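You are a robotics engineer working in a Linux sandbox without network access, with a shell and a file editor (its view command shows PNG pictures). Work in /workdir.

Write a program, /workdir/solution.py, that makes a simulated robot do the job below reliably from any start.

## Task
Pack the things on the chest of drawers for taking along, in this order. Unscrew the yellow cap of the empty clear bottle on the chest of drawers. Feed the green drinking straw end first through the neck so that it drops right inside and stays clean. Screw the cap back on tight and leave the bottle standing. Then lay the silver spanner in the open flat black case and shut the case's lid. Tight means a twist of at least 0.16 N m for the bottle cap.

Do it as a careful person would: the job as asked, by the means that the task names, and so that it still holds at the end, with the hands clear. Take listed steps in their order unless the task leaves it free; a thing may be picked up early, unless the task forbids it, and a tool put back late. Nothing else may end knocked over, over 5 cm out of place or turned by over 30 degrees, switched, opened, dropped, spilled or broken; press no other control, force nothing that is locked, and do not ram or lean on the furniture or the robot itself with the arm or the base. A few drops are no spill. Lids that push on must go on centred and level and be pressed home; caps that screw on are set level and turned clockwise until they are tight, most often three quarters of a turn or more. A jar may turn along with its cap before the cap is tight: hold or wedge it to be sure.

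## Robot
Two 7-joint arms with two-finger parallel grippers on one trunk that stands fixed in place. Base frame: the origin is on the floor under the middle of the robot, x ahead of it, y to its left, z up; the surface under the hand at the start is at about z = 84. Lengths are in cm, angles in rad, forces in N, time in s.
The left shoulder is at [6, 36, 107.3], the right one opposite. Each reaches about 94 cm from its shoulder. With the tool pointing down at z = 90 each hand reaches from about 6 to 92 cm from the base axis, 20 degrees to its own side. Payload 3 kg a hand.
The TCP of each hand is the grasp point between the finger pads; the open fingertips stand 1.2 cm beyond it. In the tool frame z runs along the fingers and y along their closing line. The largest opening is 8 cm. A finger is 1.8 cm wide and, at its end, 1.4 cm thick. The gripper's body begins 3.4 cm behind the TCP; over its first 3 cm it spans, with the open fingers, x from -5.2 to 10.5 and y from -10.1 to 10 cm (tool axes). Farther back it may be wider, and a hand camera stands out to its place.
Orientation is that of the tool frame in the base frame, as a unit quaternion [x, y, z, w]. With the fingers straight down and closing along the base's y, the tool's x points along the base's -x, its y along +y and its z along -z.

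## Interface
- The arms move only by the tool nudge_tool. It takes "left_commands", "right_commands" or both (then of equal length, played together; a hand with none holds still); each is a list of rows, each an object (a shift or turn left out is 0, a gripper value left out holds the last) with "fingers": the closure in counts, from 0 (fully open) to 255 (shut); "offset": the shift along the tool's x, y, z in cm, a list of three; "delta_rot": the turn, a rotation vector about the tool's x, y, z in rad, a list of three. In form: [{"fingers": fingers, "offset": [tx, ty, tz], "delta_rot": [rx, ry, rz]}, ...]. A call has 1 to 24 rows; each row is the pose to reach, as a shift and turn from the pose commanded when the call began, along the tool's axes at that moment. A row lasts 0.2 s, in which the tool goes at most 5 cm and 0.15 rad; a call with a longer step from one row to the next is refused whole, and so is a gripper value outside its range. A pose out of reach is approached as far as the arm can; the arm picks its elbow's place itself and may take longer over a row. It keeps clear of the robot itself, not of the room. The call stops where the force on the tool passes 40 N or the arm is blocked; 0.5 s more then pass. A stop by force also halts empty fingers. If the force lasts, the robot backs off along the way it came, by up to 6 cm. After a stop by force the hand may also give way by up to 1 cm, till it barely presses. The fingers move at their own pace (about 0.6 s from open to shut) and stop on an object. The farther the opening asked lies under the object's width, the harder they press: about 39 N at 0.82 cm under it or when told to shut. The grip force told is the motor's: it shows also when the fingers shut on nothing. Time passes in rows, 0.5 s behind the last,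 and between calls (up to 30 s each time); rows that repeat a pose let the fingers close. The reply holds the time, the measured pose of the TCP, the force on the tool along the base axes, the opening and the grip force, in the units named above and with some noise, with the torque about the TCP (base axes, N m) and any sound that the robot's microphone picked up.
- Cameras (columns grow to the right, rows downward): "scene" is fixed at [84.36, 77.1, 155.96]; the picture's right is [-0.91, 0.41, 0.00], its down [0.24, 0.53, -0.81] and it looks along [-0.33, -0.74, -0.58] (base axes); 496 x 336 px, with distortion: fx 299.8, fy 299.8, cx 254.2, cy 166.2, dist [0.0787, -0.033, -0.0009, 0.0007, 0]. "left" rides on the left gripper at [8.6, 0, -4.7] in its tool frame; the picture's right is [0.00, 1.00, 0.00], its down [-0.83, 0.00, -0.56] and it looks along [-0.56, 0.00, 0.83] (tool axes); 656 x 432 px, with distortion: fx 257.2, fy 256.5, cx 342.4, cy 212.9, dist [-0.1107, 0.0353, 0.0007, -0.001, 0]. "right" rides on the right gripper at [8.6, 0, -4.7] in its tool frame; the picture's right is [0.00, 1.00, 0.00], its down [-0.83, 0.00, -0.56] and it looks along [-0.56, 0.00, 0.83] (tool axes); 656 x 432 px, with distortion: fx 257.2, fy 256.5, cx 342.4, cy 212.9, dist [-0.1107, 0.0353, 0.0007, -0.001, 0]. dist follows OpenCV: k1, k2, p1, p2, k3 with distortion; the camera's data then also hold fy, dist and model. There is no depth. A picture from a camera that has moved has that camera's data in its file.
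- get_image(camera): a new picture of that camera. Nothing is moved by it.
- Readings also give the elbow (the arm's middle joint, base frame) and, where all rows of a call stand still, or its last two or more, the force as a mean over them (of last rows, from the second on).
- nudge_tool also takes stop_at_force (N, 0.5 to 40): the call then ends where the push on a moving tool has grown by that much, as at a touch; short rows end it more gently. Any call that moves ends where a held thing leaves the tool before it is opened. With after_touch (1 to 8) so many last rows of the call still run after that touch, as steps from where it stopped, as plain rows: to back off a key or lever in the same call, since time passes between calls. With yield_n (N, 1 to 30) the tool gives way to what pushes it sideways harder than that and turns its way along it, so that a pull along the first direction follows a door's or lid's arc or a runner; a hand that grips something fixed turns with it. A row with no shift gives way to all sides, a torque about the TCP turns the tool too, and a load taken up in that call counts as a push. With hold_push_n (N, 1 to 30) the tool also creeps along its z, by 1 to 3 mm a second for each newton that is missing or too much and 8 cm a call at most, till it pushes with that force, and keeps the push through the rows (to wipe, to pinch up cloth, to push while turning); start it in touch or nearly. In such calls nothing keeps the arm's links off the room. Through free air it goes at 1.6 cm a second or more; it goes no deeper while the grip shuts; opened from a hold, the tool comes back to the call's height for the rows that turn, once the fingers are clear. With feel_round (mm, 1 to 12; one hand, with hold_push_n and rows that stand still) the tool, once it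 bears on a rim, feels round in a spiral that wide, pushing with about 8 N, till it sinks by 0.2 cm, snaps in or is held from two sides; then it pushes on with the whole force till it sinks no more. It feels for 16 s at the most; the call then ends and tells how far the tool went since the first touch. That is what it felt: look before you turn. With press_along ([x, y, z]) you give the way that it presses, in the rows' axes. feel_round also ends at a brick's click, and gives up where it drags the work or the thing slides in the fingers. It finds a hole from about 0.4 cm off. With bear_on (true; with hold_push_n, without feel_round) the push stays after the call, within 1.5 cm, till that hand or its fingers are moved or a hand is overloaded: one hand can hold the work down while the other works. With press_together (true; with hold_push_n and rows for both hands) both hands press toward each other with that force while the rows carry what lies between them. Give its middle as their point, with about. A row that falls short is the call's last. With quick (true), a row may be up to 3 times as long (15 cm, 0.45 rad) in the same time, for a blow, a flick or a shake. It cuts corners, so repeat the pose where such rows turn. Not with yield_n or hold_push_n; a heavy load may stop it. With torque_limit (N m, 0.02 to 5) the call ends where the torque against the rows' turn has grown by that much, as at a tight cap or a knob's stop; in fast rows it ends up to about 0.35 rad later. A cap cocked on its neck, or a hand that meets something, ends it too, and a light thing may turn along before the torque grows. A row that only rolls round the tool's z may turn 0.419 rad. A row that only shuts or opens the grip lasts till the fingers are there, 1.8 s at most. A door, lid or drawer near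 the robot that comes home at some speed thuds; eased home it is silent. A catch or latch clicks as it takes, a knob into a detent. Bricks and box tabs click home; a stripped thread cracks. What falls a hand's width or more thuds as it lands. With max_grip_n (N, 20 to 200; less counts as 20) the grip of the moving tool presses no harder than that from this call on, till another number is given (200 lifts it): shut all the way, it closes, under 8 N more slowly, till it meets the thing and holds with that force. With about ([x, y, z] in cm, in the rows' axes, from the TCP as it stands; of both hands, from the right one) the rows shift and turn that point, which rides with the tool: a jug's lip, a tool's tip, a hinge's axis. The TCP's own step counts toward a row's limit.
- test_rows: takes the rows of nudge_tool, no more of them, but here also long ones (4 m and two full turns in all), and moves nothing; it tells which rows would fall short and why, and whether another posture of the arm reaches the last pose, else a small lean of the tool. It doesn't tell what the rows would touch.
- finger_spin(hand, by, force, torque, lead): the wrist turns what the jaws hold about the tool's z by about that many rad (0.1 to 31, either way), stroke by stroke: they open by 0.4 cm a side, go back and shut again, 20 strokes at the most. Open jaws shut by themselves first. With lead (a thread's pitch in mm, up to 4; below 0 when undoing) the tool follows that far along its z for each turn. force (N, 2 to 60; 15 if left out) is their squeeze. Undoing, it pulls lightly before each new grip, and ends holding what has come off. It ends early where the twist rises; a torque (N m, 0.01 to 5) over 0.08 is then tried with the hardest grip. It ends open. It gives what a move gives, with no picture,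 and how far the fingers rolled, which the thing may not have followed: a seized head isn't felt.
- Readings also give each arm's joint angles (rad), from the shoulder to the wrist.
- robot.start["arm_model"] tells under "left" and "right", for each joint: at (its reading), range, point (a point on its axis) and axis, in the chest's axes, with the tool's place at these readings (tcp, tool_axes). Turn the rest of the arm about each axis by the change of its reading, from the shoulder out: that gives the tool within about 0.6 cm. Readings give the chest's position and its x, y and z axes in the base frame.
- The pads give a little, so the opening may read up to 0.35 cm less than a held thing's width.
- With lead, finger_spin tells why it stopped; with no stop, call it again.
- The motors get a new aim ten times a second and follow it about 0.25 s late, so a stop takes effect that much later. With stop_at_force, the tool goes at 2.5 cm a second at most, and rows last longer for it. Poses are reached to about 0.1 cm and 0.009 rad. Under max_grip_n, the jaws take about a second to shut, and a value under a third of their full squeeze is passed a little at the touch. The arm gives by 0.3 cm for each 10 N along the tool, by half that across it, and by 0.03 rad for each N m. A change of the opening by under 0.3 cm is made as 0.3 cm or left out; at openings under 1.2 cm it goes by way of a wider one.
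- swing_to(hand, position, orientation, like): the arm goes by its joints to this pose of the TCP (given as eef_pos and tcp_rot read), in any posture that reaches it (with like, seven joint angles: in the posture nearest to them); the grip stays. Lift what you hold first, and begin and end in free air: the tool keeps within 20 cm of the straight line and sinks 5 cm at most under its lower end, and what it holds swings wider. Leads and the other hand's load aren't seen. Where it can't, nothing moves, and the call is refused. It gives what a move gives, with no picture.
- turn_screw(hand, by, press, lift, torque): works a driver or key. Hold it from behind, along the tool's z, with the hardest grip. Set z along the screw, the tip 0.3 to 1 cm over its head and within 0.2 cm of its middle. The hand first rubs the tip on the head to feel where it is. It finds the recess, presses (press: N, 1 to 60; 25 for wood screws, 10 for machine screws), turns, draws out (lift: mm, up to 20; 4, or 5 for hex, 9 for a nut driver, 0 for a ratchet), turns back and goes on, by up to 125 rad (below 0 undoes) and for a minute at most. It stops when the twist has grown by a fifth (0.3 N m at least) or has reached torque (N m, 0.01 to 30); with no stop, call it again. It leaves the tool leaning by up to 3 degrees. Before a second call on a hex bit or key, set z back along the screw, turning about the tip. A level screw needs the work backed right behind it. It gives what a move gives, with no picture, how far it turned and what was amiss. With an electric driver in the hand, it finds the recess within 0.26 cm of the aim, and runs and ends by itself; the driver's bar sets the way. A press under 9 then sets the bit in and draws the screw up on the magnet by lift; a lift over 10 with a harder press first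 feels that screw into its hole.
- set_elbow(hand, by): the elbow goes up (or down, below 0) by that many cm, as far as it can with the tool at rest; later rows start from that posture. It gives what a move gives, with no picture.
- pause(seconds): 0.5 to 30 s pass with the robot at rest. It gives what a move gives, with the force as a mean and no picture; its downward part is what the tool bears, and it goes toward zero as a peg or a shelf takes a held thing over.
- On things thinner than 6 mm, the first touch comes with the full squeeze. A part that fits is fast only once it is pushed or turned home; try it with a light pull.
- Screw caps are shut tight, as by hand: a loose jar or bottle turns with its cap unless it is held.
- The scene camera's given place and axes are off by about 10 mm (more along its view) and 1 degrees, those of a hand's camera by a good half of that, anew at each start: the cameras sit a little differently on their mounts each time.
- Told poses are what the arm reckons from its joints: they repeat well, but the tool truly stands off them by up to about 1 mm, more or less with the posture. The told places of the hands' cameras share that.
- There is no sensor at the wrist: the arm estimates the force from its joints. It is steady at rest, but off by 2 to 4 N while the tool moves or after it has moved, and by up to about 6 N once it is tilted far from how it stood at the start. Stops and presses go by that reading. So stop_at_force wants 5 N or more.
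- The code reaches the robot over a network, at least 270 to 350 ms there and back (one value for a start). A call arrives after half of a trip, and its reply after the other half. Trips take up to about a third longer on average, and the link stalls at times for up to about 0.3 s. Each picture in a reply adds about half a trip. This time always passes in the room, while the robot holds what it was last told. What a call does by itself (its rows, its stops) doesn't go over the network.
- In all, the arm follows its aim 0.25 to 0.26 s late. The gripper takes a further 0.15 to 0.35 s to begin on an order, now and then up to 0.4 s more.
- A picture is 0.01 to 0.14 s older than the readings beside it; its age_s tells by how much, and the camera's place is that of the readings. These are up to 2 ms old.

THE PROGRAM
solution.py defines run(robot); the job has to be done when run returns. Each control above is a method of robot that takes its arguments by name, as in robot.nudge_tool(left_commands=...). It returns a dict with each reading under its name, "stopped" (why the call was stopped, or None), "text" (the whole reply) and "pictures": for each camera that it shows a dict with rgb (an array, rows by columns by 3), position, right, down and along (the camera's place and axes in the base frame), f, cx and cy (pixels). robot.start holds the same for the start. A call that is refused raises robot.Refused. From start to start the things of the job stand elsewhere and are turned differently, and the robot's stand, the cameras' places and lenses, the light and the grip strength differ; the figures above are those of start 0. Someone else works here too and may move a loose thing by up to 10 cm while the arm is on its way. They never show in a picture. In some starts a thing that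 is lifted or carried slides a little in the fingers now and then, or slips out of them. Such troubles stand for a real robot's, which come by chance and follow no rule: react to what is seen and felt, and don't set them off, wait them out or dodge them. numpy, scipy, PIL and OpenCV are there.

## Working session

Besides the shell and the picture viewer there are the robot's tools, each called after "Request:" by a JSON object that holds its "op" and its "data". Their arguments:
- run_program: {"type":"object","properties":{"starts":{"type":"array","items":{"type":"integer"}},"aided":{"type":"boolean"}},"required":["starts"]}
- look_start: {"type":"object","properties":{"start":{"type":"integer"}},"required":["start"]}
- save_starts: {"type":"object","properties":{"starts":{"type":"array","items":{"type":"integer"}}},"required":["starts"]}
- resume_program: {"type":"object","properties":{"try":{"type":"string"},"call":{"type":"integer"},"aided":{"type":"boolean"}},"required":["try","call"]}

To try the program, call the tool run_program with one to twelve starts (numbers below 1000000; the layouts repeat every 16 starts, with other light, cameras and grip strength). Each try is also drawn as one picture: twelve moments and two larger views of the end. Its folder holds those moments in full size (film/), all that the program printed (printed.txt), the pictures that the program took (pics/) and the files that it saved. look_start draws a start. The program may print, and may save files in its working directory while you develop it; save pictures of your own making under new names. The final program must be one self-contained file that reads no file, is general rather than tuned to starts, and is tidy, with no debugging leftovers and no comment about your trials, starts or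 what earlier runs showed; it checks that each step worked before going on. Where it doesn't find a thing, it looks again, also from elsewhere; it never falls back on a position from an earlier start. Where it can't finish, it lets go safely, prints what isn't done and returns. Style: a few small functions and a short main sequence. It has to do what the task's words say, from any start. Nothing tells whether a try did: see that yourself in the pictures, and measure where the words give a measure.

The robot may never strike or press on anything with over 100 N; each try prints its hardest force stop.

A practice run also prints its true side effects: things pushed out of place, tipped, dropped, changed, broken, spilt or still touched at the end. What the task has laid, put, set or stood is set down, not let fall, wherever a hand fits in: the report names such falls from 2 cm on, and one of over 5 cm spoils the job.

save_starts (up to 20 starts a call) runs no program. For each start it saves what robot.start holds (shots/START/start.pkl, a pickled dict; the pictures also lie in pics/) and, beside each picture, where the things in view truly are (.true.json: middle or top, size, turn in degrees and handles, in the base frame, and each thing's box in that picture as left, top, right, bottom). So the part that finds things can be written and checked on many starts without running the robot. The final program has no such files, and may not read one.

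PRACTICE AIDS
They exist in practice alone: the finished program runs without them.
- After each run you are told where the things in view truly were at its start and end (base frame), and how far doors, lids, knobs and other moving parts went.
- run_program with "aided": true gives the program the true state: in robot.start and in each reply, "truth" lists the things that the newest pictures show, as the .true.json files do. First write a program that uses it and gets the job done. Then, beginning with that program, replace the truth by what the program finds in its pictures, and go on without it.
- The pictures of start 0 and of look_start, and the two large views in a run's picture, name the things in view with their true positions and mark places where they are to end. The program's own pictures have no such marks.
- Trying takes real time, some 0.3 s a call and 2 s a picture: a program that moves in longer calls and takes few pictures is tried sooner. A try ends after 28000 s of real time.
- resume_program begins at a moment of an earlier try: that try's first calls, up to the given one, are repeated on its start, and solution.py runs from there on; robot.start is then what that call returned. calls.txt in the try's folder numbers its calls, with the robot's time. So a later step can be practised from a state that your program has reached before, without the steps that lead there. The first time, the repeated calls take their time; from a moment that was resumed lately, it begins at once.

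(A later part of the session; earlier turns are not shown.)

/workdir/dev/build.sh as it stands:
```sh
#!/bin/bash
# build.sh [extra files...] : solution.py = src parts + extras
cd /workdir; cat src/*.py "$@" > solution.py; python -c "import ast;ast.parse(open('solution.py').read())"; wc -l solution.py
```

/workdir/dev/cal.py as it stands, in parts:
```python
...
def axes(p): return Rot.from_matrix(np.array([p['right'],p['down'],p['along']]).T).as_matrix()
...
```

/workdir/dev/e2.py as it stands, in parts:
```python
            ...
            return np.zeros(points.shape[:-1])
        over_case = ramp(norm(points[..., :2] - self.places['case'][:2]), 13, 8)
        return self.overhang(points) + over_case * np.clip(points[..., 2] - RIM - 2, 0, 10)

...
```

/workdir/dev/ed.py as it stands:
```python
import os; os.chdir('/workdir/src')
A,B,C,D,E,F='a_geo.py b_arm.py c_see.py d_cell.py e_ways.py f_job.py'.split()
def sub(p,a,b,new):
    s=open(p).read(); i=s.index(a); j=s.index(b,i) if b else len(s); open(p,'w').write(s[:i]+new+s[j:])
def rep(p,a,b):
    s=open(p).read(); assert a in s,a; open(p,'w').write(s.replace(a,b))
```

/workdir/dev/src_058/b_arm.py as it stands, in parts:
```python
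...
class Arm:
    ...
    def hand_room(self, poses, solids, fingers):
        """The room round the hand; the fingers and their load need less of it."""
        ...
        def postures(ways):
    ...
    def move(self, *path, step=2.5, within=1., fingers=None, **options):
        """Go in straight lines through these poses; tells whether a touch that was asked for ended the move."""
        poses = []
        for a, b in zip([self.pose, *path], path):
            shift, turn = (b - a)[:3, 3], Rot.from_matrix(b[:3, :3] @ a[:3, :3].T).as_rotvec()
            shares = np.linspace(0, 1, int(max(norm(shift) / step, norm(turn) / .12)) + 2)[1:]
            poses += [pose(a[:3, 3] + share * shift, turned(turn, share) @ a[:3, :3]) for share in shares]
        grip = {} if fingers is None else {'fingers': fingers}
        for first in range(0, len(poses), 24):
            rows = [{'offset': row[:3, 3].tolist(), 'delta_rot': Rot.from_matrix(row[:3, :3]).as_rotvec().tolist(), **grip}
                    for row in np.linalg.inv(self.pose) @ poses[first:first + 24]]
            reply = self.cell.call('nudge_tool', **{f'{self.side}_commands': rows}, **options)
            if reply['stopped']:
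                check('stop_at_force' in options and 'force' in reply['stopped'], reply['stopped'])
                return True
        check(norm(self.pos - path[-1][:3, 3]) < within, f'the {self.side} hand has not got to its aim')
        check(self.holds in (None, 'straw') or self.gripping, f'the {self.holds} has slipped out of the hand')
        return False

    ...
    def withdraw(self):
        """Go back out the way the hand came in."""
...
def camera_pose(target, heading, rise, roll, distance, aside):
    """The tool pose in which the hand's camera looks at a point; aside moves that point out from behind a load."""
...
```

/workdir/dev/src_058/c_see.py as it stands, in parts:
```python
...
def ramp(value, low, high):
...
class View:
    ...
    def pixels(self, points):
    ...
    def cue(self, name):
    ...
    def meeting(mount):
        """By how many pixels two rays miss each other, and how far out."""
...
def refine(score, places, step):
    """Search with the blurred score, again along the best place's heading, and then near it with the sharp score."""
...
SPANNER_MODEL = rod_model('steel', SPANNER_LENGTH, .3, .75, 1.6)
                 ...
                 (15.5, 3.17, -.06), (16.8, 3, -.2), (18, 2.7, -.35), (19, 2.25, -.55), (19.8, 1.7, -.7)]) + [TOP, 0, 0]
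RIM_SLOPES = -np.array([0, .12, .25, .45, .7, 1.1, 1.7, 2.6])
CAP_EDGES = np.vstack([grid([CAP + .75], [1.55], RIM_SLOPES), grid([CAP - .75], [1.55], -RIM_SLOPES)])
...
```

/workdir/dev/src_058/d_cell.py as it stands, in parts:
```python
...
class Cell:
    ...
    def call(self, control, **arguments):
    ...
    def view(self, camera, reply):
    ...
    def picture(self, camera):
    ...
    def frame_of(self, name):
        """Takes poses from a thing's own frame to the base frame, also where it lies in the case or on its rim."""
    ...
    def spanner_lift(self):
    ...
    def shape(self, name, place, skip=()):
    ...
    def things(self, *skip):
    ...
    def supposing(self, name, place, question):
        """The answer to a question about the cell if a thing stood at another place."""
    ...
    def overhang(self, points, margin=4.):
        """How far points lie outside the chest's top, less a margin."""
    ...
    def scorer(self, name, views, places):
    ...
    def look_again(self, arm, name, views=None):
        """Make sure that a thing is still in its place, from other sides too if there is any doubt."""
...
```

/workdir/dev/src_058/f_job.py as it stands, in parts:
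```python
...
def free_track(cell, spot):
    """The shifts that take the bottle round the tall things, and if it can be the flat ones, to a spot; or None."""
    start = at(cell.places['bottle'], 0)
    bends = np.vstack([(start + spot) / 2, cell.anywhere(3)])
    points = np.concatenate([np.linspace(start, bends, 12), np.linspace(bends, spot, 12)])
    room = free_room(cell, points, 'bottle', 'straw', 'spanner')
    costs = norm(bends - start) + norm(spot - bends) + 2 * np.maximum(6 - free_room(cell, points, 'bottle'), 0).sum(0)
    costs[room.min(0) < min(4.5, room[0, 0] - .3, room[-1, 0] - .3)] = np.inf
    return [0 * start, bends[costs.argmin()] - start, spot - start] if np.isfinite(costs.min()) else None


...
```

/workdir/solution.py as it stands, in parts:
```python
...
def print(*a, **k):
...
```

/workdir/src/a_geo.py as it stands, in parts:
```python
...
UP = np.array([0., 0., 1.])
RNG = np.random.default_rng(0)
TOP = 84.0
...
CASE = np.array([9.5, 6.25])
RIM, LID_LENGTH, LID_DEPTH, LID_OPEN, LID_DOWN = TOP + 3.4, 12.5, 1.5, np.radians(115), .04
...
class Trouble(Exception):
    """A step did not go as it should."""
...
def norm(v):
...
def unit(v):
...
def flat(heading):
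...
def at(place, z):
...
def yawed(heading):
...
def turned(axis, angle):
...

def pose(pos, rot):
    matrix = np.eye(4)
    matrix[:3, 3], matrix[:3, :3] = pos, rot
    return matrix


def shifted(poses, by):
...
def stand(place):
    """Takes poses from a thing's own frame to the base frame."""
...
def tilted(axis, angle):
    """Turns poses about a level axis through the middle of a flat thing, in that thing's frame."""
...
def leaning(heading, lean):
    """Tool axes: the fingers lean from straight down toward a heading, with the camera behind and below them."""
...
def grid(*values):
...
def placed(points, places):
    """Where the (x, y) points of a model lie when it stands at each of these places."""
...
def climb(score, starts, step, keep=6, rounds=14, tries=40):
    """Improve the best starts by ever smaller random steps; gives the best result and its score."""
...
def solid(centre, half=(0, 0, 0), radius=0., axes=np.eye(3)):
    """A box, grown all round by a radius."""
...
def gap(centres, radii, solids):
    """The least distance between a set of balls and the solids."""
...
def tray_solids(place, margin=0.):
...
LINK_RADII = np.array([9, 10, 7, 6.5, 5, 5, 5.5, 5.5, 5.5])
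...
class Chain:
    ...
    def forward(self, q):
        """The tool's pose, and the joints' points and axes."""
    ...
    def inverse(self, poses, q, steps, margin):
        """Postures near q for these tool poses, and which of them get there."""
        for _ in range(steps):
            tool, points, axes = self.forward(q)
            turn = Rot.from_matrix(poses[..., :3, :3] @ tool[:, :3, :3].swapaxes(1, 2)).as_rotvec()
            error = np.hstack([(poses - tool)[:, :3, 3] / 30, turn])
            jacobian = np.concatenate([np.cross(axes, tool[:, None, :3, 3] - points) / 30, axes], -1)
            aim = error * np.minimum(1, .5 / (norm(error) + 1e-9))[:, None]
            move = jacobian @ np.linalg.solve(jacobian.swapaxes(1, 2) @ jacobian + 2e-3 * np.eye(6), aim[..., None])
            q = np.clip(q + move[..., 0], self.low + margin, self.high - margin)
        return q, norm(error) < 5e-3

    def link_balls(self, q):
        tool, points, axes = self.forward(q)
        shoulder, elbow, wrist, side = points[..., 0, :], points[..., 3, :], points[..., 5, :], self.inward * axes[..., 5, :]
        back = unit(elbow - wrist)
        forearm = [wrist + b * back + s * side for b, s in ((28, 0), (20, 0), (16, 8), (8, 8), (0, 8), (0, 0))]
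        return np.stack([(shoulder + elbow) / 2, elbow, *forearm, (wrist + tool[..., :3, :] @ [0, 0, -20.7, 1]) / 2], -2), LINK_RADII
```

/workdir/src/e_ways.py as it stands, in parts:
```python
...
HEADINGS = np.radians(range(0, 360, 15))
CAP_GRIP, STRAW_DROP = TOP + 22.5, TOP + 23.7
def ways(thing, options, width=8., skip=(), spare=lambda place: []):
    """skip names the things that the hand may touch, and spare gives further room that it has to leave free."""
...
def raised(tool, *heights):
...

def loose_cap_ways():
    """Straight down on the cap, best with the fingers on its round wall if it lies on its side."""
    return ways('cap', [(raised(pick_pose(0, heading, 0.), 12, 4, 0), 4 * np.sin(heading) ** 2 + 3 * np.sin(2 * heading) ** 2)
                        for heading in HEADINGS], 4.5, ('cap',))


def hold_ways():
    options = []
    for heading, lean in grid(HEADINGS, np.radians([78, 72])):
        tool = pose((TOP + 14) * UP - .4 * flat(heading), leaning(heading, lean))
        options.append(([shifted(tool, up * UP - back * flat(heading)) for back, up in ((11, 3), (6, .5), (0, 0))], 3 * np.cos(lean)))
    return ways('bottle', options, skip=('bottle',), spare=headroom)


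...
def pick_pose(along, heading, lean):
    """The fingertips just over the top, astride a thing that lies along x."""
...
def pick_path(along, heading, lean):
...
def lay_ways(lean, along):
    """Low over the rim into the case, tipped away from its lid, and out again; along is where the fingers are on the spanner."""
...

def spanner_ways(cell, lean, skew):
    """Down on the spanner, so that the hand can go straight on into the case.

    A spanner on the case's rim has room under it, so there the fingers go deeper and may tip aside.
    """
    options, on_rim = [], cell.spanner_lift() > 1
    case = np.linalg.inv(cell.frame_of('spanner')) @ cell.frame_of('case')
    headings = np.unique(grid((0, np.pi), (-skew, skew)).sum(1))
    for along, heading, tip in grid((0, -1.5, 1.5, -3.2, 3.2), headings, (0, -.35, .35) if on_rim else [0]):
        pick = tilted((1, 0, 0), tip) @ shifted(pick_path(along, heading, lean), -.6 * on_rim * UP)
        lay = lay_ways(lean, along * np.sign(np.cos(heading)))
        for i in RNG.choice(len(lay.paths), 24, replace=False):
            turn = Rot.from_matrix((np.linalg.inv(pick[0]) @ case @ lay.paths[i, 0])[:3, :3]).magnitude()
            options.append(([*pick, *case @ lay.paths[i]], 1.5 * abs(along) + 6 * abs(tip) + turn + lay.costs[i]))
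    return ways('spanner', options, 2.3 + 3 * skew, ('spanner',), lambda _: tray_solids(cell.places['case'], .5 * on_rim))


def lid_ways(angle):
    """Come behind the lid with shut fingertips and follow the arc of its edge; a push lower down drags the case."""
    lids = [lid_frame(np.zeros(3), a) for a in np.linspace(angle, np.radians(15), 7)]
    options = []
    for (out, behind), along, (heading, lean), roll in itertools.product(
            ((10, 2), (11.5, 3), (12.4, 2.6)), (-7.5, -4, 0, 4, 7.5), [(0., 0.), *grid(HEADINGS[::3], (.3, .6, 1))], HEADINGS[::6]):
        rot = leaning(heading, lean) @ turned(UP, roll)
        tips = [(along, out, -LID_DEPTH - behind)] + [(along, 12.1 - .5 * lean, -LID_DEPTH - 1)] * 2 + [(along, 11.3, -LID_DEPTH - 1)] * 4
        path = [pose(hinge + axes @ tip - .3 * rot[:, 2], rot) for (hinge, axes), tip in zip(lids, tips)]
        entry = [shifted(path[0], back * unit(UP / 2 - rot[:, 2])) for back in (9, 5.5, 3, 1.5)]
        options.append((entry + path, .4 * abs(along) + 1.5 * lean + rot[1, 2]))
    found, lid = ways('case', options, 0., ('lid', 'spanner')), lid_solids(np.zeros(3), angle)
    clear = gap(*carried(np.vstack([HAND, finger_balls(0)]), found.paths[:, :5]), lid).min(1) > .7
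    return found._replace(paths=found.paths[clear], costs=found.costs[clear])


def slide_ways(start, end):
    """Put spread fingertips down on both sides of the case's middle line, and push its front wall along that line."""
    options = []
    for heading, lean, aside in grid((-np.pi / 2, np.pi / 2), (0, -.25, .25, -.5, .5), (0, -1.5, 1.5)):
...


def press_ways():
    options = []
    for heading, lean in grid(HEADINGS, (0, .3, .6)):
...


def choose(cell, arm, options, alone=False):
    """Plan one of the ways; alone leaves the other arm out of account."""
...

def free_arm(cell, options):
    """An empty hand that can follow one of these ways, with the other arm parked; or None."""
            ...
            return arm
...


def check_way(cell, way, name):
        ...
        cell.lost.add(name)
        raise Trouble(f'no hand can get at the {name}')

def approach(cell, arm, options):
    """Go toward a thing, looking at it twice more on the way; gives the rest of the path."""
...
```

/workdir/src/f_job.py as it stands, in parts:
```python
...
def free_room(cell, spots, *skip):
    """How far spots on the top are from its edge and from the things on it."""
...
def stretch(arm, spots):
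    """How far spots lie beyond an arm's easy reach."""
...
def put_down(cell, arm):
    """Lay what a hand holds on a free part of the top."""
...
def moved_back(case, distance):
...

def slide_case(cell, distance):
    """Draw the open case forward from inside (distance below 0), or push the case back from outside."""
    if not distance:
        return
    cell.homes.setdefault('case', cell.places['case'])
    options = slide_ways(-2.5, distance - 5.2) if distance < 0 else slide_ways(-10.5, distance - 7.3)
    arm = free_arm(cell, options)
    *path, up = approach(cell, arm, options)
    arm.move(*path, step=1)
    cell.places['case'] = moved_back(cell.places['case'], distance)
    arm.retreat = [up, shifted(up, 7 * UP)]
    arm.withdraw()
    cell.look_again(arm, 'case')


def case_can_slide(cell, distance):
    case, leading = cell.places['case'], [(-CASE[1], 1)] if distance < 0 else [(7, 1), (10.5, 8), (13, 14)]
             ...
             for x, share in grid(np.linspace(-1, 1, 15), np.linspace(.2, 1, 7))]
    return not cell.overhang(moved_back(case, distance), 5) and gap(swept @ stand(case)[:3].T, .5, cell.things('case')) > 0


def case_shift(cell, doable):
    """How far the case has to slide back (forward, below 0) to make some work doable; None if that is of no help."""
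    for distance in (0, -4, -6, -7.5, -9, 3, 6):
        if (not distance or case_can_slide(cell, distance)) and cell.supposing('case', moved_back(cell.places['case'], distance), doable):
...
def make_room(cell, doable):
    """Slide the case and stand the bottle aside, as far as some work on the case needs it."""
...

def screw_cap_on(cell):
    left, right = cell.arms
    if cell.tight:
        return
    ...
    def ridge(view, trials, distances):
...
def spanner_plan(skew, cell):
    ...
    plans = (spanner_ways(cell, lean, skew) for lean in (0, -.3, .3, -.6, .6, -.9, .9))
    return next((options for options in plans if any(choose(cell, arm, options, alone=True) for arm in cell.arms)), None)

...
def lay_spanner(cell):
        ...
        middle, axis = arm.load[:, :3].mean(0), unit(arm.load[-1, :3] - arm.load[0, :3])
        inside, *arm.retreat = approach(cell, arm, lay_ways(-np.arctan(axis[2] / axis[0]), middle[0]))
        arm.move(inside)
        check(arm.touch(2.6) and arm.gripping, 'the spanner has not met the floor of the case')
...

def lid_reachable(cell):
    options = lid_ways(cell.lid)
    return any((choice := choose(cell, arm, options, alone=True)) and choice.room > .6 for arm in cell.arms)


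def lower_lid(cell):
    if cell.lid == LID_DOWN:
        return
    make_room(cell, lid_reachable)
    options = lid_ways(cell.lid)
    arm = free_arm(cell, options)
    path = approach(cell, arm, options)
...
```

```bash
cd /workdir/dev && python - <<'E'
from ed import *
sub(E,'def slide_ways(','def press_ways(','''def slide_ways(distance):
    """Push the case's front wall with spread fingertips: back from outside, or forward (below 0) from inside."""
    start, end = (-2.5, distance - 5.2) if distance < 0 else (-10.5, distance - 7.3)
    options = []
    for heading, lean, aside in grid((-np.pi / 2, np.pi / 2), np.linspace(-.75, .75, 7), (0, -1.5, 1.5)):
        down, pushed = (shifted(pick_pose(aside, heading, lean), (0, y, 1.7)) for y in (start, end))
        options.append((raised(down, 12, 5, 0) + raised(pushed, 0, 5), 4 * abs(lean) + 8 * lean ** 2 + abs(aside)))
    return ways('case', options, 6., ('tray', 'spanner') + ('lid',) * bool(distance > 0))


''')
rep(E,'''def free_arm(''','''def within_reach(cell, options, room=0.):
    """Whether either hand could follow one of these ways, with this much room to spare."""
    return any((choice := choose(cell, arm, options, alone=True)) and choice.room > room for arm in cell.arms)


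def free_arm(''')
sub(F,'def slide_case(','def case_can_slide(','''def slide_case(cell, distance):
    if not distance:
        return
    cell.homes.setdefault('case', cell.places['case'])
    arm = free_arm(cell, slide_ways(distance))
    *path, up = approach(cell, arm, slide_ways(distance))
    arm.move(*path, step=1)
    cell.places['case'] = moved_back(cell.places['case'], distance)
    arm.retreat = [up, shifted(up, 7 * UP)]
    arm.withdraw()
    cell.look_again(arm, 'case')


''')
rep(F,'''    return not cell.overhang(moved_back(case, distance), 5) and gap(swept @ stand(case)[:3].T, .5, cell.things('case')) > 0
''','''    return (not cell.overhang(moved_back(case, distance), 5) and gap(swept @ stand(case)[:3].T, .5, cell.things('case')) > 0
            and within_reach(cell, slide_ways(distance)))
''')
rep(F,"if any(choose(cell, arm, options, alone=True) for arm in cell.arms)), None)","if within_reach(cell, options)), None)")
sub(F,'def lid_reachable(','def lower_lid(','')
rep(F,'''    make_room(cell, lid_reachable)
    options = lid_ways(cell.lid)
''','''    options = lid_ways(cell.lid)
    make_room(cell, lambda cell: within_reach(cell, options, .6))
''')
E
F=260,434,317,357,363,389,417,66,223,125; (timeout 570 python t_all.py "[$F][::2]" > b0.txt & timeout 570 python t_all.py "[$F][1::2]" > b1.txt; wait); cat b0.txt b1.txt | sed 's/no hand can get at the/NOHAND/g'| cut -c1-190;  python t_draw.py "[260,434,317,357,363,389,417,425]"
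```

```text
260 7 FAIL 61s cF <unscrew_cap: NOHAND bottle> cF <unscrew_cap: NOHAND bottle> cF <unscrew_cap: NOHAND bottle> cF <unscrew_cap: NOHAND bottle> cF <unscrew_cap: NOHAND bottle> cF <unscrew_cap
317 7 FAIL 205s <unscrew_cap: NOHAND bottle> s-8 <unscrew_cap: NOHAND bottle> <Not done: unscrew_cap, feed_straw, screw_cap_on, put_bottle [0.  7.5] b [ 8 -5] s [-17 -27 110] c [  4 -26  15]
      (row short) left [61. 42. 87.]
      (row short) left [61. 42. 87.]
363 7 FAIL 86s cT skew0.4 cT skew0.4 s-4 skew0.4 <lay_spanner: NOHAND spanner> skew0.4 s3 <lay_spanner: NOHAND spanner> skew0.4 <lay_spanner: NOHAND spanner> skew0.4 <lay_spanner: NOHAND spa
417 7 FAIL 21s cT s-4 <put_case_back: NOHAND case> <Not done: put_case_back, put_bottle_back> [0. 4.] b [-11 -12] s [ -7 -25  56] c [  9 -25  60]
223 7 ok 46s <unscrew_cap: NOHAND bottle> s3 <unscrew_cap: NOHAND bottle> s-4 cT
434 1 FAIL 51s cT <lay_spanner: NOHAND spanner> <Not done: lay_spanner, put_case_back, lower_lid, latch_lid, [0. 0.] b [-1 -4] s [ -3 -26  95] c [ 10 -25 112]
357 1 FAIL 34s cT skew0.4 skew0.8 s-4 skew0.8 <lay_spanner: NOHAND spanner> skew0.4 s-4 skew0.4 <put_case_back: NOHAND case> <Not done: put_case_back, put_bottle_back> [16.2  8. ] b [-14  -6
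389 0 FAIL 90s <lay_spanner: NOHAND spanner> <Not done: lay_spanner, put_case_back, lower_lid, latch_lid, [0. 0.] b [ -1 -13] s [ -8 -28 102] c [  7 -26 114]
66 7 ok 29s cT <put_bottle_back: NOHAND bottle> cT skew0.4 cT skew0.4 cT
125 7 FAIL 186s <unscrew_cap: NOHAND bottle> <Not done: unscrew_cap, feed_straw, screw_cap_on, put_bottle [0. 0.] b [14 -9] s [-12 -26 100] c [  1 -25 106]
```

View /workdir/dev/s.png

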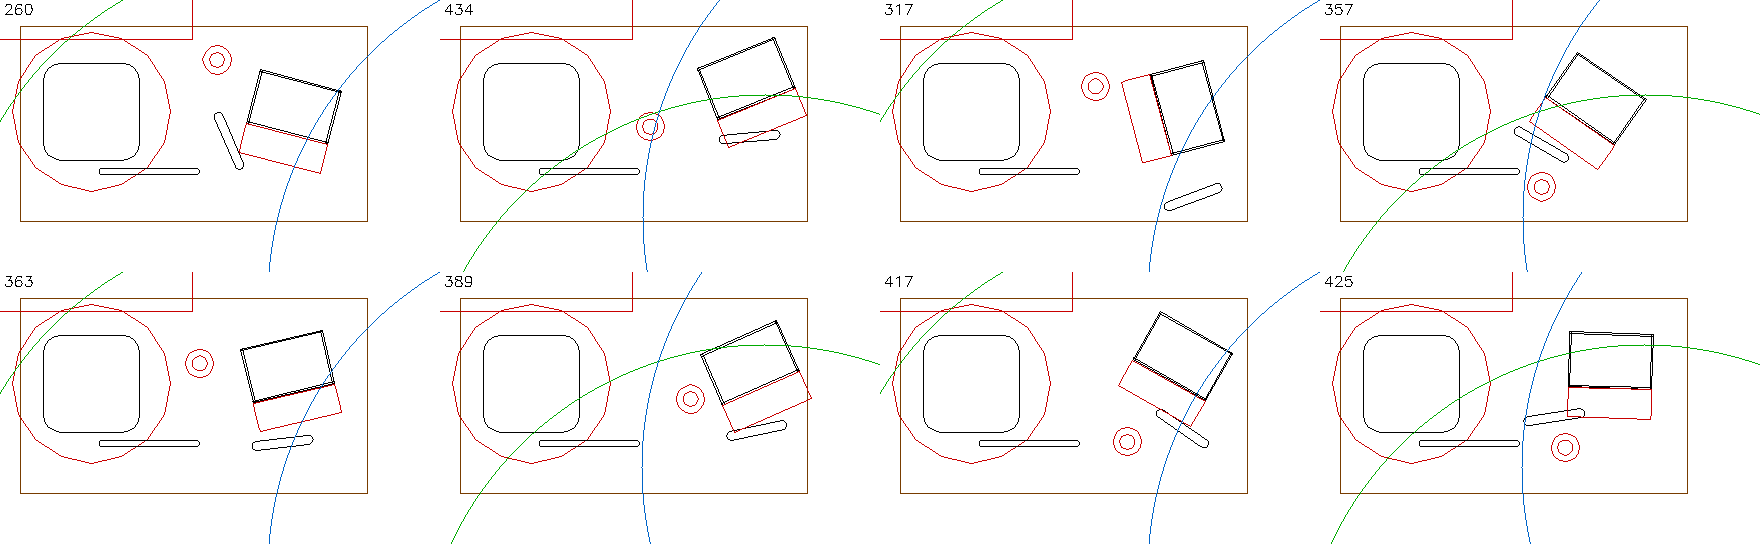

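```bash
cd /workdir/dev && python - <<'E'
from ed import *
sub(E,'def spanner_ways(','def lid_ways(','''def spanner_ways(cell, lean, skew):
    """Down on the spanner and, unless the hand has to stand skew to it, straight on into the case.

    A spanner on the case's rim has room under it, so there the fingers go deeper and may tip aside.
    """
    options, on_rim = [], cell.spanner_lift() > 1
    case = np.linalg.inv(cell.frame_of('spanner')) @ cell.frame_of('case')
    headings = np.unique(grid((0, np.pi), (-skew, skew)).sum(1))
    for along, heading, tip in grid((0, -1.5, 1.5, -3.2, 3.2), headings, (0, -.35, .35) if on_rim else [0]):
        pick = tilted((1, 0, 0), tip) @ shifted(pick_path(along, heading, lean), -.6 * on_rim * UP)
        cost = 1.5 * abs(along) + 6 * abs(tip)
        if skew:
            options.append((pick, cost))
            continue
        lay = lay_ways(lean, along * np.cos(heading))
        for i in RNG.choice(len(lay.paths), 24, replace=False):
            turn = Rot.from_matrix((np.linalg.inv(pick[0]) @ case @ lay.paths[i, 0])[:3, :3]).magnitude()
            options.append(([*pick, *case @ lay.paths[i]], cost + turn + lay.costs[i]))
    return ways('spanner', options, 2.3 + 3 * skew, ('spanner',), lambda _: tray_solids(cell.places['case'], .5 * on_rim))


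''')
rep(F,'''        inside, *arm.retreat = approach(cell, arm, lay_ways(-np.arctan(axis[2] / axis[0]), middle[0]))
''','''        options = lay_ways(-np.arctan(axis[2] / axis[0]), middle[0])
        if not any(choose(cell, arm, options) for _ in range(2)):
            put_down(cell, arm)
            raise Trouble('the spanner has to be taken anew')
        inside, *arm.retreat = approach(cell, arm, options)
''')
E
F=434,357,363,389,425,186,129,130,166,209,66,79,143,422; (timeout 570 python t_all.py "[$F][::2]" > b0.txt & timeout 570 python t_all.py "[$F][1::2]" > b1.txt; wait); cat b0.txt b1.txt | sed 's/no hand can get at the/NOHAND/g'| cut -c1-190
```

```text
434 1 FAIL 21s cT <lay_spanner: NOHAND spanner> <Not done: lay_spanner, put_case_back, lower_lid, latch_lid, [0. 0.] b [-1 -4] s [ -3 -26  95] c [ 10 -25 112]
363 7 ok 16s cT skew0.4 skew0.8 s-4 skew0.8 <lay_spanner: the spanner has to be taken anew> s3
425 0 ok 13s cT s3
129 1 FAIL 30s cT <lay_spanner: NOHAND spanner> <Not done: lay_spanner, put_case_back, lower_lid, latch_lid, [0. 0.] b [ -8 -10] s [ -1 -32 159] c [ 10 -21 148]
166 2 ok 13s cT skew0.4
66 7 ok 19s cT skew0.4 <lay_spanner: the spanner has to be taken anew>
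143 1 ok 11s cT skew0.4
      (row short) right [ 63.  12. 107.]
357 1 ok 25s cT skew0.4 s-6 skew0.4 <lay_spanner: the spanner has to be taken anew> cT skew0.4 <lay_spanner: the spanner has to be taken anew> s5 cT
389 0 FAIL 44s <lay_spanner: NOHAND spanner> <Not done: lay_spanner, put_case_back, lower_lid, latch_lid, [0. 0.] b [ -1 -13] s [ -8 -28 102] c [  7 -26 114]
186 2 ok 24s cT skew0.4 s-9 skew0.4 s8
130 1 ok 12s cT
209 1 ok 16s skew0.4 s-6 skew0.4 s5
79 7 ok 19s cT skew0.4 <lay_spanner: the spanner has to be taken anew>
422 2 ok 9s cT skew0.4
```

```bash
cd /workdir && dev/build.sh && python - <<'E'
import ast,re,collections
s=open('solution.py').read(); t=ast.parse(s)
cnt=collections.Counter(re.findall(r'[A-Za-z_]\w*',s))
names=set()
for n in ast.walk(t):
    if isinstance(n,(ast.FunctionDef,ast.ClassDef)): names.add(n.name)
    if isinstance(n,ast.Name) and isinstance(n.ctx,ast.Store): names.add(n.id)
    if isinstance(n,ast.Attribute) and isinstance(n.ctx,ast.Store): names.add(n.attr)
print('once:',[n for n in names if cnt[n]==1])
for f in ast.walk(t):
    if isinstance(f,ast.FunctionDef):
        st={n.id for n in ast.walk(f) if isinstance(n,ast.Name) and isinstance(n.ctx,ast.Store)}|{a.arg for a in f.args.args}
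        ld={n.id for n in ast.walk(f) if isinstance(n,ast.Name) and isinstance(n.ctx,ast.Load)}
        if st-ld-{'_'}: print(f.name,st-ld)
        if f.end_lineno-f.lineno>26: print('long',f.name,f.end_lineno-f.lineno)
E
grep -nE '.{121,}' src/*.py | wc -l;  grep -nE '.{121,}' src/*.py | cut -d: -f1,3- | sed 's/src\/\(.\)_[a-z]*.py/\1/'
```

```text
1758 solution.py
once: []
long feed_straw 27
long route 32
47
a:    return [solid(hinge + axes @ [0, LID_LENGTH / 2, -LID_DEPTH / 2], (CASE[0], LID_LENGTH / 2, LID_DEPTH / 2), 0, axes)]
a:    return np.array([(0, side * (width / 2 + r), z, r) for side in (1, -1) for z, r in ((.45, .72), (-1, 1), (-2.5, 1.25))])
a:        shoulder, elbow, wrist, side = points[..., 0, :], points[..., 3, :], points[..., 5, :], self.inward * axes[..., 5, :]
a:        return np.stack([(shoulder + elbow) / 2, elbow, *forearm, (wrist + tool[..., :3, :] @ [0, 0, -20.7, 1]) / 2], -2), LINK_RADII
b:        seeds = self.chain.rest + RNG.normal(size=(max(5, 60 // len(index)), len(index), 7)) * [.7, .5, .7, .5, 1.5, .8, 1.5]
b:            return np.concatenate([knots[0][:, None]] + [np.linspace(a, b, 9, axis=1)[:, 1:] for a, b in zip(knots, knots[1:])], 1)
b:            return np.minimum(self.hand_room(self.chain.forward(q)[0], solids, fingers), gap(*self.chain.link_balls(q), solids))
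b:            way = postures(climb(score, straight + np.tile(bends, 2), .2, keep=2 + effort // 2, rounds=4 + effort, tries=8 + 8 * effort)[0])
b:            rows = [{'offset': row[:3, 3].tolist(), 'delta_rot': Rot.from_matrix(row[:3, :3]).as_rotvec().tolist(), **grip}
b:        """Whether the thing is still in the hand; the pinch on a straw is too slight to be felt, so that is looked at."""
b:        view, points = self.picture(), grid((-2, -1.5, 1.2, 1.6, 2), np.arange(-20, 21) * .05, [.85], [1]) @ self.pose[:3].T
b:        paths = np.array([[camera_pose(target, *view, aside)] for view in wishes + misses * [.4, .17, .4, distance / 10]])
b:        paths = np.array([[pose((x, y * np.sign(self.shoulder[1]), z), leaning(heading, 0.))] for x, y, z, heading in places])
c:        self.told_axes = Rot.from_matrix(np.transpose([picture['right'], picture['down'], picture['along']])).as_matrix()
c:        xy = cv2.undistortPointsIter(np.float64(pixels).reshape(-1, 1, 2), self.lens, self.dist, None, None, (3, 30, 1e-6))
c:        return 257 * (over_a * b).sum(1) / np.hypot(norm(over_a), norm(over_b)), (over_b * normal).sum(1) / norm(normal) ** 2
c:        fit = least_squares(lambda m: np.r_[meeting(m)[0][good], .3 * m / usual], mount, loss='cauchy', f_scale=pixels, x_scale=usual)
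c:        shown = cv2.remap(np.dstack([view.cue(cue) * view.free, view.free]), np.float32(view.pixels(points)), None, cv2.INTER_LINEAR)
c:            return map_coordinates(image, np.moveaxis(placed(points, trial) - low, -1, 0) / fine, order=1, mode='nearest').mean(-1)
c:BODY = np.array([(2.5, 3.15, 0), (4, 3.15, 0), (6, 3.15, 0), (8.5, 3.15, 0), (10.5, 3.03, 0), (12, 3.03, 0), (14, 3.17, 0),
c:    scores[high] = sum(weight * np.max([shown(points) for points in groups], 0) for _, _, groups, weight in SPANNER_MODEL)
c:    return (1 - light) * np.tanh(2.5 * np.maximum(inner - outer, 0)) + light * np.tanh(10 * (outer - inner)) * ramp(inner, .4, .6)
d:# How a thing is searched for: the least score that counts, the spacing and headings of the first tries, the later steps.
d:# A second look is drawn to the known place by pull, and doubts it where another place scores over rival and by lead more.
d:        return sum((self.shape(name, place, skip) for name, place in self.places.items() if name not in skip), self.doubtful)
d:            hazard += ramp(norm(points[..., :2] - self.places['case'][:2]), 13, 8) * np.clip(points[..., 2] - RIM - 3, 0, 10)
d:                place, score = refine(partial(self.likelihood, name, self.scorer(name, views, places)), places, kind.step)
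e:    return ways('bottle', [(raised(pose(CAP_GRIP * UP, leaning(heading, 0.)), 6.5, 4, 1.5), 3 * np.cos(heading - holder) ** 2)
e:    return ways('cap', [(raised(pick_pose(0, heading, 0.), 12, 4, 0), 4 * np.sin(heading) ** 2 + 3 * np.sin(2 * heading) ** 2)
e:        options.append(([shifted(tool, up * UP - back * flat(heading)) for back, up in ((11, 3), (6, .5), (0, 0))], 3 * np.cos(lean)))
e:        options.append(([shifted(tool, 8 * back), shifted(tool, 3.5 * back), tool, *carry, shifted(carry[-1], 5 * back)], 2 * lean + roll / 3))
e:    """The tool pose that hangs a straw, given in the tool's frame, straight over the neck with its tip at this height."""
e:    return ways('bottle', [(raised(tool, 4.5, -8, STRAW_DROP + 2 * abs(direction[2]) - tool[2, 3]), 0) for tool in tools], .6)
e:    """Low over the rim into the case, tipped away from its lid, and out again; along is where the fingers are on the spanner."""
e:    for heading, tip, x, y, turn in grid((0, np.pi), np.radians([15, 20, 25]), (-1, 0, 1), (-.6, -1.2, -1.8), (-.25, 0, .25)):
e:        tool = pose((x, y, TOP + 1.8), turned((1, 0, 0), tip) @ yawed(turn)) @ shifted(pick_pose(along * np.cos(heading), heading, lean), -TOP * UP)
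e:        options.append((raised(tool, 3.2, 2.8, 0, 4) + [shifted(tool, (0, -2, 13))], 3 * tip + .4 * abs(x) + 2 * abs(turn)))
e:    return ways('spanner', options, 2.3 + 3 * skew, ('spanner',), lambda _: tray_solids(cell.places['case'], .5 * on_rim))
e:            ((10, 2), (11.5, 3), (12.4, 2.6)), (-7.5, -4, 0, 4, 7.5), [(0., 0.), *grid(HEADINGS[::3], (.3, .6, 1))], HEADINGS[::6]):
e:        tips = [(along, out, -LID_DEPTH - behind)] + [(along, 12.1 - .5 * lean, -LID_DEPTH - 1)] * 2 + [(along, 11.3, -LID_DEPTH - 1)] * 4
f:        room, nearness = free_room(cell, points, 'bottle', 'straw', 'spanner'), np.maximum(6 - free_room(cell, points, 'bottle'), 0)
f:    costs = stretch(cell.right, spots) - 1.5 * np.minimum(room, 10) + 5 * (room < 5.5) + .15 * norm(spots - cell.places['bottle'])
f:    return (not cell.overhang(moved_back(case, distance), 5) and gap(swept @ stand(case)[:3].T, .5, cell.things('case')) > 0
f:        if (not distance or case_can_slide(cell, distance)) and cell.supposing('case', moved_back(cell.places['case'], distance), doable):
f:    felt = right.pos[2] > on_rim and cell.call('nudge_tool', right_commands=[{}] * 2, hold_push_n=6, feel_round=5)['stopped']
f:    """Correct how the straw sits in a hand, by that hand's own view and one from the side; gives its tip and direction."""
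f:        return .3 * ridge(own, trials, shaft[:15]).mean(1) + ridge(side, trials, shaft).mean(1) - trials ** 2 @ [.03, .03, .001]
```

```bash
cd /workdir/dev && mkdir -p src_060 && cp ../src/*.py src_060/ && cat > wrap.py <<'E'
from ed import *
def line(p,start,new):
    L=open(p).read().split('\n'); i=[k for k,l in enumerate(L) if l.strip().startswith(start) and len(l)>120]; assert len(i)==1,(start,i)
    ind=L[i[0]][:len(L[i[0]])-len(L[i[0]].lstrip())]; L[i[0]]='\n'.join(ind+x if x else x for x in new.split('\n')); open(p,'w').write('\n'.join(L))
line(A,'return [solid(hinge +','''half = np.array([CASE[0], LID_LENGTH / 2, LID_DEPTH / 2])
return [solid(hinge + axes @ (half * [0, 1, -1]), half, 0, axes)]''')
line(A,'return np.array([(0, side','''sections = (.45, .72), (-1, 1), (-2.5, 1.25)
return np.array([(0, side * (width / 2 + radius), z, radius) for side in (1, -1) for z, radius in sections])''')
line(A,'shoulder, elbow, wrist, side','shoulder, elbow, wrist = points[..., 0, :], points[..., 3, :], points[..., 5, :]')
rep(A,'        back = unit(elbow - wrist)\n','        back, side, flange = unit(elbow - wrist), self.inward * axes[..., 5, :], tool[..., :3, :] @ [0, 0, -20.7, 1]\n')
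line(A,'return np.stack([(shoulder','return np.stack([(shoulder + elbow) / 2, elbow, *forearm, (wrist + flange) / 2], -2), LINK_RADII')
line(B,'seeds = self.chain.rest','''noise = RNG.normal(size=(max(5, 60 // len(index)), len(index), 7))
seeds = self.chain.rest + noise * [.7, .5, .7, .5, 1.5, .8, 1.5]''')
line(B,'return np.concatenate([knots','''legs = [np.linspace(a, b, 9, axis=1)[:, 1:] for a, b in zip(knots, knots[1:])]
return np.concatenate([knots[0][:, None], *legs], 1)''')
line(B,'return np.minimum(self.hand_room','''hand = self.hand_room(self.chain.forward(q)[0], solids, fingers)
return np.minimum(hand, gap(*self.chain.link_balls(q), solids))''')
line(B,'way = postures(climb','''best, _ = climb(score, straight + np.tile(bends, 2), .2,
                keep=2 + effort // 2, rounds=4 + effort, tries=8 + 8 * effort)
way = postures(best)''')
line(B,"rows = [{'offset'","rows = [{'offset': row[:3, 3].tolist(), 'delta_rot': turn_of(row[:3, :3]).tolist(), **grip}")
rep(B,'Rot.from_matrix(b[:3, :3] @ a[:3, :3].T).as_rotvec()','turn_of(b[:3, :3] @ a[:3, :3].T)')
rep(A,'Rot.from_matrix(poses[..., :3, :3] @ tool[:, :3, :3].swapaxes(1, 2)).as_rotvec()','turn_of(poses[..., :3, :3] @ tool[:, :3, :3].swapaxes(1, 2))')
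rep(E,'Rot.from_matrix((np.linalg.inv(pick[0]) @ case @ lay.paths[i, 0])[:3, :3]).magnitude()','norm(turn_of((np.linalg.inv(pick[0]) @ case @ lay.paths[i, 0])[:3, :3]))')
rep(A,'def pose(pos','def turn_of(rot):\n    return Rot.from_matrix(rot).as_rotvec()\n\n\ndef pose(pos')
line(B,'"""Whether the thing is still','"""Whether the thing is still in the hand; the pinch on a straw is too slight to feel, so it is looked at."""')
line(B,'view, points = self.picture()','''view = self.picture()
points = grid((-2, -1.5, 1.2, 1.6, 2), np.arange(-20, 21) * .05, [.85], [1]) @ self.pose[:3].T''')
line(B,'paths = np.array([[camera_pose','''offers = wishes + misses * [.4, .17, .4, distance / 10]
paths = np.array([[camera_pose(target, *offer, aside)] for offer in offers])''')
line(B,'paths = np.array([[pose((x, y','''side = np.sign(self.shoulder[1])
paths = np.array([[pose((x, side * y, z), leaning(heading, 0.))] for x, y, z, heading in places])''')
line(C,'self.told_axes =',"self.told_axes = Rot.from_matrix([picture[axis] for axis in ('right', 'down', 'along')]).as_matrix().T")
line(C,'xy = cv2.undistort','''pixels = np.float64(pixels).reshape(-1, 1, 2)
xy = cv2.undistortPointsIter(pixels, self.lens, self.dist, None, None, (3, 30, 1e-6))''')
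line(C,'return 257 *','''angles = (over_a * b).sum(1) / np.hypot(norm(over_a), norm(over_b))
return views[0].lens[0, 0] * angles, (over_b * normal).sum(1) / norm(normal) ** 2''')
line(C,'fit = least_squares','''fit = least_squares(lambda trial: np.r_[meeting(trial)[0][good], .3 * trial / usual], mount,
                    loss='cauchy', f_scale=pixels, x_scale=usual)''')
line(C,'shown = cv2.remap','''image = np.dstack([view.cue(cue) * view.free, view.free])
shown = cv2.remap(image, np.float32(view.pixels(points)), None, cv2.INTER_LINEAR)''')
line(C,'return map_coordinates(image, np.moveaxis(placed','''cells = np.moveaxis(placed(points, trial) - low, -1, 0) / fine
return map_coordinates(image, cells, order=1, mode='nearest').mean(-1)''')
sub(C,'BODY = ','RIM_SLOPES =','''BODY = np.array([(2.5, 3.15, 0), (4, 3.15, 0), (6, 3.15, 0), (8.5, 3.15, 0), (10.5, 3.03, 0), (12, 3.03, 0),
                 (14, 3.17, 0), (15.5, 3.17, -.06), (16.8, 3, -.2), (18, 2.7, -.35), (19, 2.25, -.55),
                 (19.8, 1.7, -.7)]) + [TOP, 0, 0]
''')
line(C,'scores[high] =','''scores[high] = sum(weight * np.max([shown(points) for points in groups], 0)
                   for _, _, groups, weight in SPANNER_MODEL)''')
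line(C,'return (1 - light)','''paler, darker = np.tanh(2.5 * np.maximum(inner - outer, 0)), np.tanh(10 * (outer - inner)) * ramp(inner, .4, .6)
return (1 - light) * paler + light * darker''')
sub(D,'# How a thing is searched','Kind = ','''# How a thing is searched for: the least score that counts, the spacing and headings of the first guesses, and the steps
# that refine them. A second look is drawn to the known place by pull, and doubts that place where another one scores
# over rival and by lead more.
''')
line(D,'return sum((self.shape','''shapes = [self.shape(name, place, skip) for name, place in self.places.items() if name not in skip]
return sum(shapes, self.doubtful)''')
line(D,'hazard +=','''over_case = ramp(norm(points[..., :2] - self.places['case'][:2]), 13, 8)
hazard += over_case * np.clip(points[..., 2] - RIM - 3, 0, 10)''')
line(D,'place, score = refine(partial(self.lik','''likelihood = partial(self.likelihood, name, self.scorer(name, views, places))
place, score = refine(likelihood, places, kind.step)''')
sub(E,"    return ways('bottle', [(raised(pose(CAP_GRIP",'\n\ndef loose_cap','''    paths = [raised(pose(CAP_GRIP * UP, leaning(heading, 0.)), 6.5, 4, 1.5) for heading in HEADINGS]
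    return ways('bottle', zip(paths, 3 * np.cos(HEADINGS - holder) ** 2))
''')
sub(E,"    return ways('cap', [(raised",'\n\ndef hold_ways','''    paths = [raised(pick_pose(0, heading, 0.), 12, 4, 0) for heading in HEADINGS]
    return ways('cap', zip(paths, 4 * np.sin(HEADINGS) ** 2 + 3 * np.sin(2 * HEADINGS) ** 2), 4.5, ('cap',))
''')
line(E,'options.append(([shifted(tool, up','''path = [shifted(tool, up * UP - back * flat(heading)) for back, up in ((11, 3), (6, .5), (0, 0))]
options.append((path, 3 * np.cos(lean)))''')
line(E,'options.append(([shifted(tool, 8','''path = [shifted(tool, 8 * back), shifted(tool, 3.5 * back), tool, *carry, shifted(carry[-1], 5 * back)]
options.append((path, 2 * lean + roll / 3))''')
line(E,'"""The tool pose that hangs','''"""The tool pose that hangs a straw, given in the tool's frame, over the neck with its tip at this height."""''')
line(E,"return ways('bottle', [(raised(tool, 4.5",'''paths = [raised(tool, 4.5, -8, STRAW_DROP + 2 * abs(direction[2]) - tool[2, 3]) for tool in tools]
return ways('bottle', [(path, 0) for path in paths], .6)''')
line(E,'"""Low over the rim','''"""Low over the rim into the case, tipped away from its lid, and out again, for this grip on the spanner."""''')
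line(E,'for heading, tip, x, y, turn','''tips = np.radians([15, 20, 25])
for heading, tip, x, y, turn in grid((0, np.pi), tips, (-1, 0, 1), (-.6, -1.2, -1.8), (-.25, 0, .25)):''')
line(E,'tool = pose((x, y, TOP + 1.8)','''grasp = shifted(pick_pose(along * np.cos(heading), heading, lean), -TOP * UP)
tool = pose((x, y, TOP + 1.8), turned((1, 0, 0), tip) @ yawed(turn)) @ grasp''')
line(E,'options.append((raised(tool, 3.2','''path = [*raised(tool, 3.2, 2.8, 0, 4), shifted(tool, (0, -2, 13))]
options.append((path, 3 * tip + .4 * abs(x) + 2 * abs(turn)))''')
line(E,"return ways('spanner'","""tray = tray_solids(cell.places['case'], .5 * on_rim)
return ways('spanner', options, 2.3 + 3 * skew, ('spanner',), lambda _: tray)""")
sub(E,'    options = []\n    for (out, behind)','        rot = leaning(heading, lean) @ turned(UP, roll)\n        tips','''    starts, leans = ((10, 2), (11.5, 3), (12.4, 2.6)), [(0., 0.), *grid(HEADINGS[::3], (.3, .6, 1))]
    options = []
    for start, along, (heading, lean), roll in itertools.product(starts, (-7.5, -4, 0, 4, 7.5), leans, HEADINGS[::6]):
''')
line(E,'tips = [(along, out','''arc = [start] + [(12.1 - .5 * lean, 1)] * 2 + [(11.3, 1)] * 4
tips = [(along, out, -LID_DEPTH - behind) for out, behind in arc]''')
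line(F,'room, nearness =','''room = free_room(cell, points, 'bottle', 'straw', 'spanner')
nearness = np.maximum(6 - free_room(cell, points, 'bottle'), 0)''')
line(F,'costs = stretch(cell.right','''crowding = 5 * (room < 5.5) - 1.5 * np.minimum(room, 10)
costs = stretch(cell.right, spots) + crowding + .15 * norm(spots - cell.places['bottle'])''')
sub(F,'    return (not cell.overhang(moved_back','\n\ndef case_shift','''    clear = gap(swept @ stand(case)[:3].T, .5, cell.things('case')) > 0
    return clear and not cell.overhang(moved_back(case, distance), 5) and within_reach(cell, slide_ways(distance))
''')
line(F,'if (not distance or','''place = moved_back(cell.places['case'], distance)
if (not distance or case_can_slide(cell, distance)) and cell.supposing('case', place, doable):''')
sub(F,'    felt = right.pos[2]','\n\ndef screw_cap_on','''    if right.pos[2] <= on_rim:
        return True
    felt = cell.call('nudge_tool', right_commands=[{}] * 2, hold_push_n=6, feel_round=5)['stopped']
    return right.pos[2] <= on_rim or 'sank' in str(felt)
''')
line(F,'"""Correct how the straw sits','''"""The tip and direction of the straw in a hand, as that hand's own view and one from the side show them."""''')
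line(F,'return .3 * ridge','''shown = .3 * ridge(own, trials, shaft[:15]).mean(1) + ridge(side, trials, shaft).mean(1)
return shown - trials ** 2 @ [.03, .03, .001]''')
E
python wrap.py; cd /workdir; dev/build.sh; grep -nE '.{121,}' src/*.py | cut -c1-200; cd dev; cat > t_same.py <<'E'
import glob,numpy as np
def mod(d):
    g={}; exec(''.join(open(f).read() for f in sorted(glob.glob(d+'/*.py'))),g); return g
a,b=mod('/workdir/dev/src_060'),mod('/workdir/src')
for fn,args in [('cap_ways',(.3,)),('loose_cap_ways',()),('hold_ways',()),('carry_ways',([np.zeros(3),np.ones(3)],)),('straw_ways',()),('feed_ways',()),('lay_ways',(.3,1.5)),('lid_ways',(2.,)),('slide_ways',(-4,)),('press_ways',())]:
    x,y=a[fn](*args),b[fn](*args); print(fn,np.allclose(x.paths,y.paths),np.allclose(x.costs,y.costs),x[3:5]==y[3:5])
print([np.allclose(x,y) for x,y in zip(a['lid_solids'](np.ones(3),1.)[0],b['lid_solids'](np.ones(3),1.)[0])],np.allclose(a['finger_balls'](2),b['finger_balls'](2)))
E
python t_same.py; python smoke.py | tail -8;  python t_all.py "[1,2,3]"
```

```text
1798 solution.py
cap_ways True True True
loose_cap_ways True True True
hold_ways True True True
carry_ways True True True
straw_ways True True True
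feed_ways True True True
lay_ways True True True
lid_ways True True True
slide_ways True True True
press_ways True True True
[True, True, True, True] True
[73.33 14.93  1.15]
False
True False
22 look_again<approach<pick_straw<feed_stra False
23 look_again<approach<pick_straw<feed_stra True
24 feed_straw<attempt True
26 feed_straw<attempt True
28 feed_straw<attempt False
1 2 ok 9s cT
2 1 ok 8s cT
3 0 ok 7s cT
```

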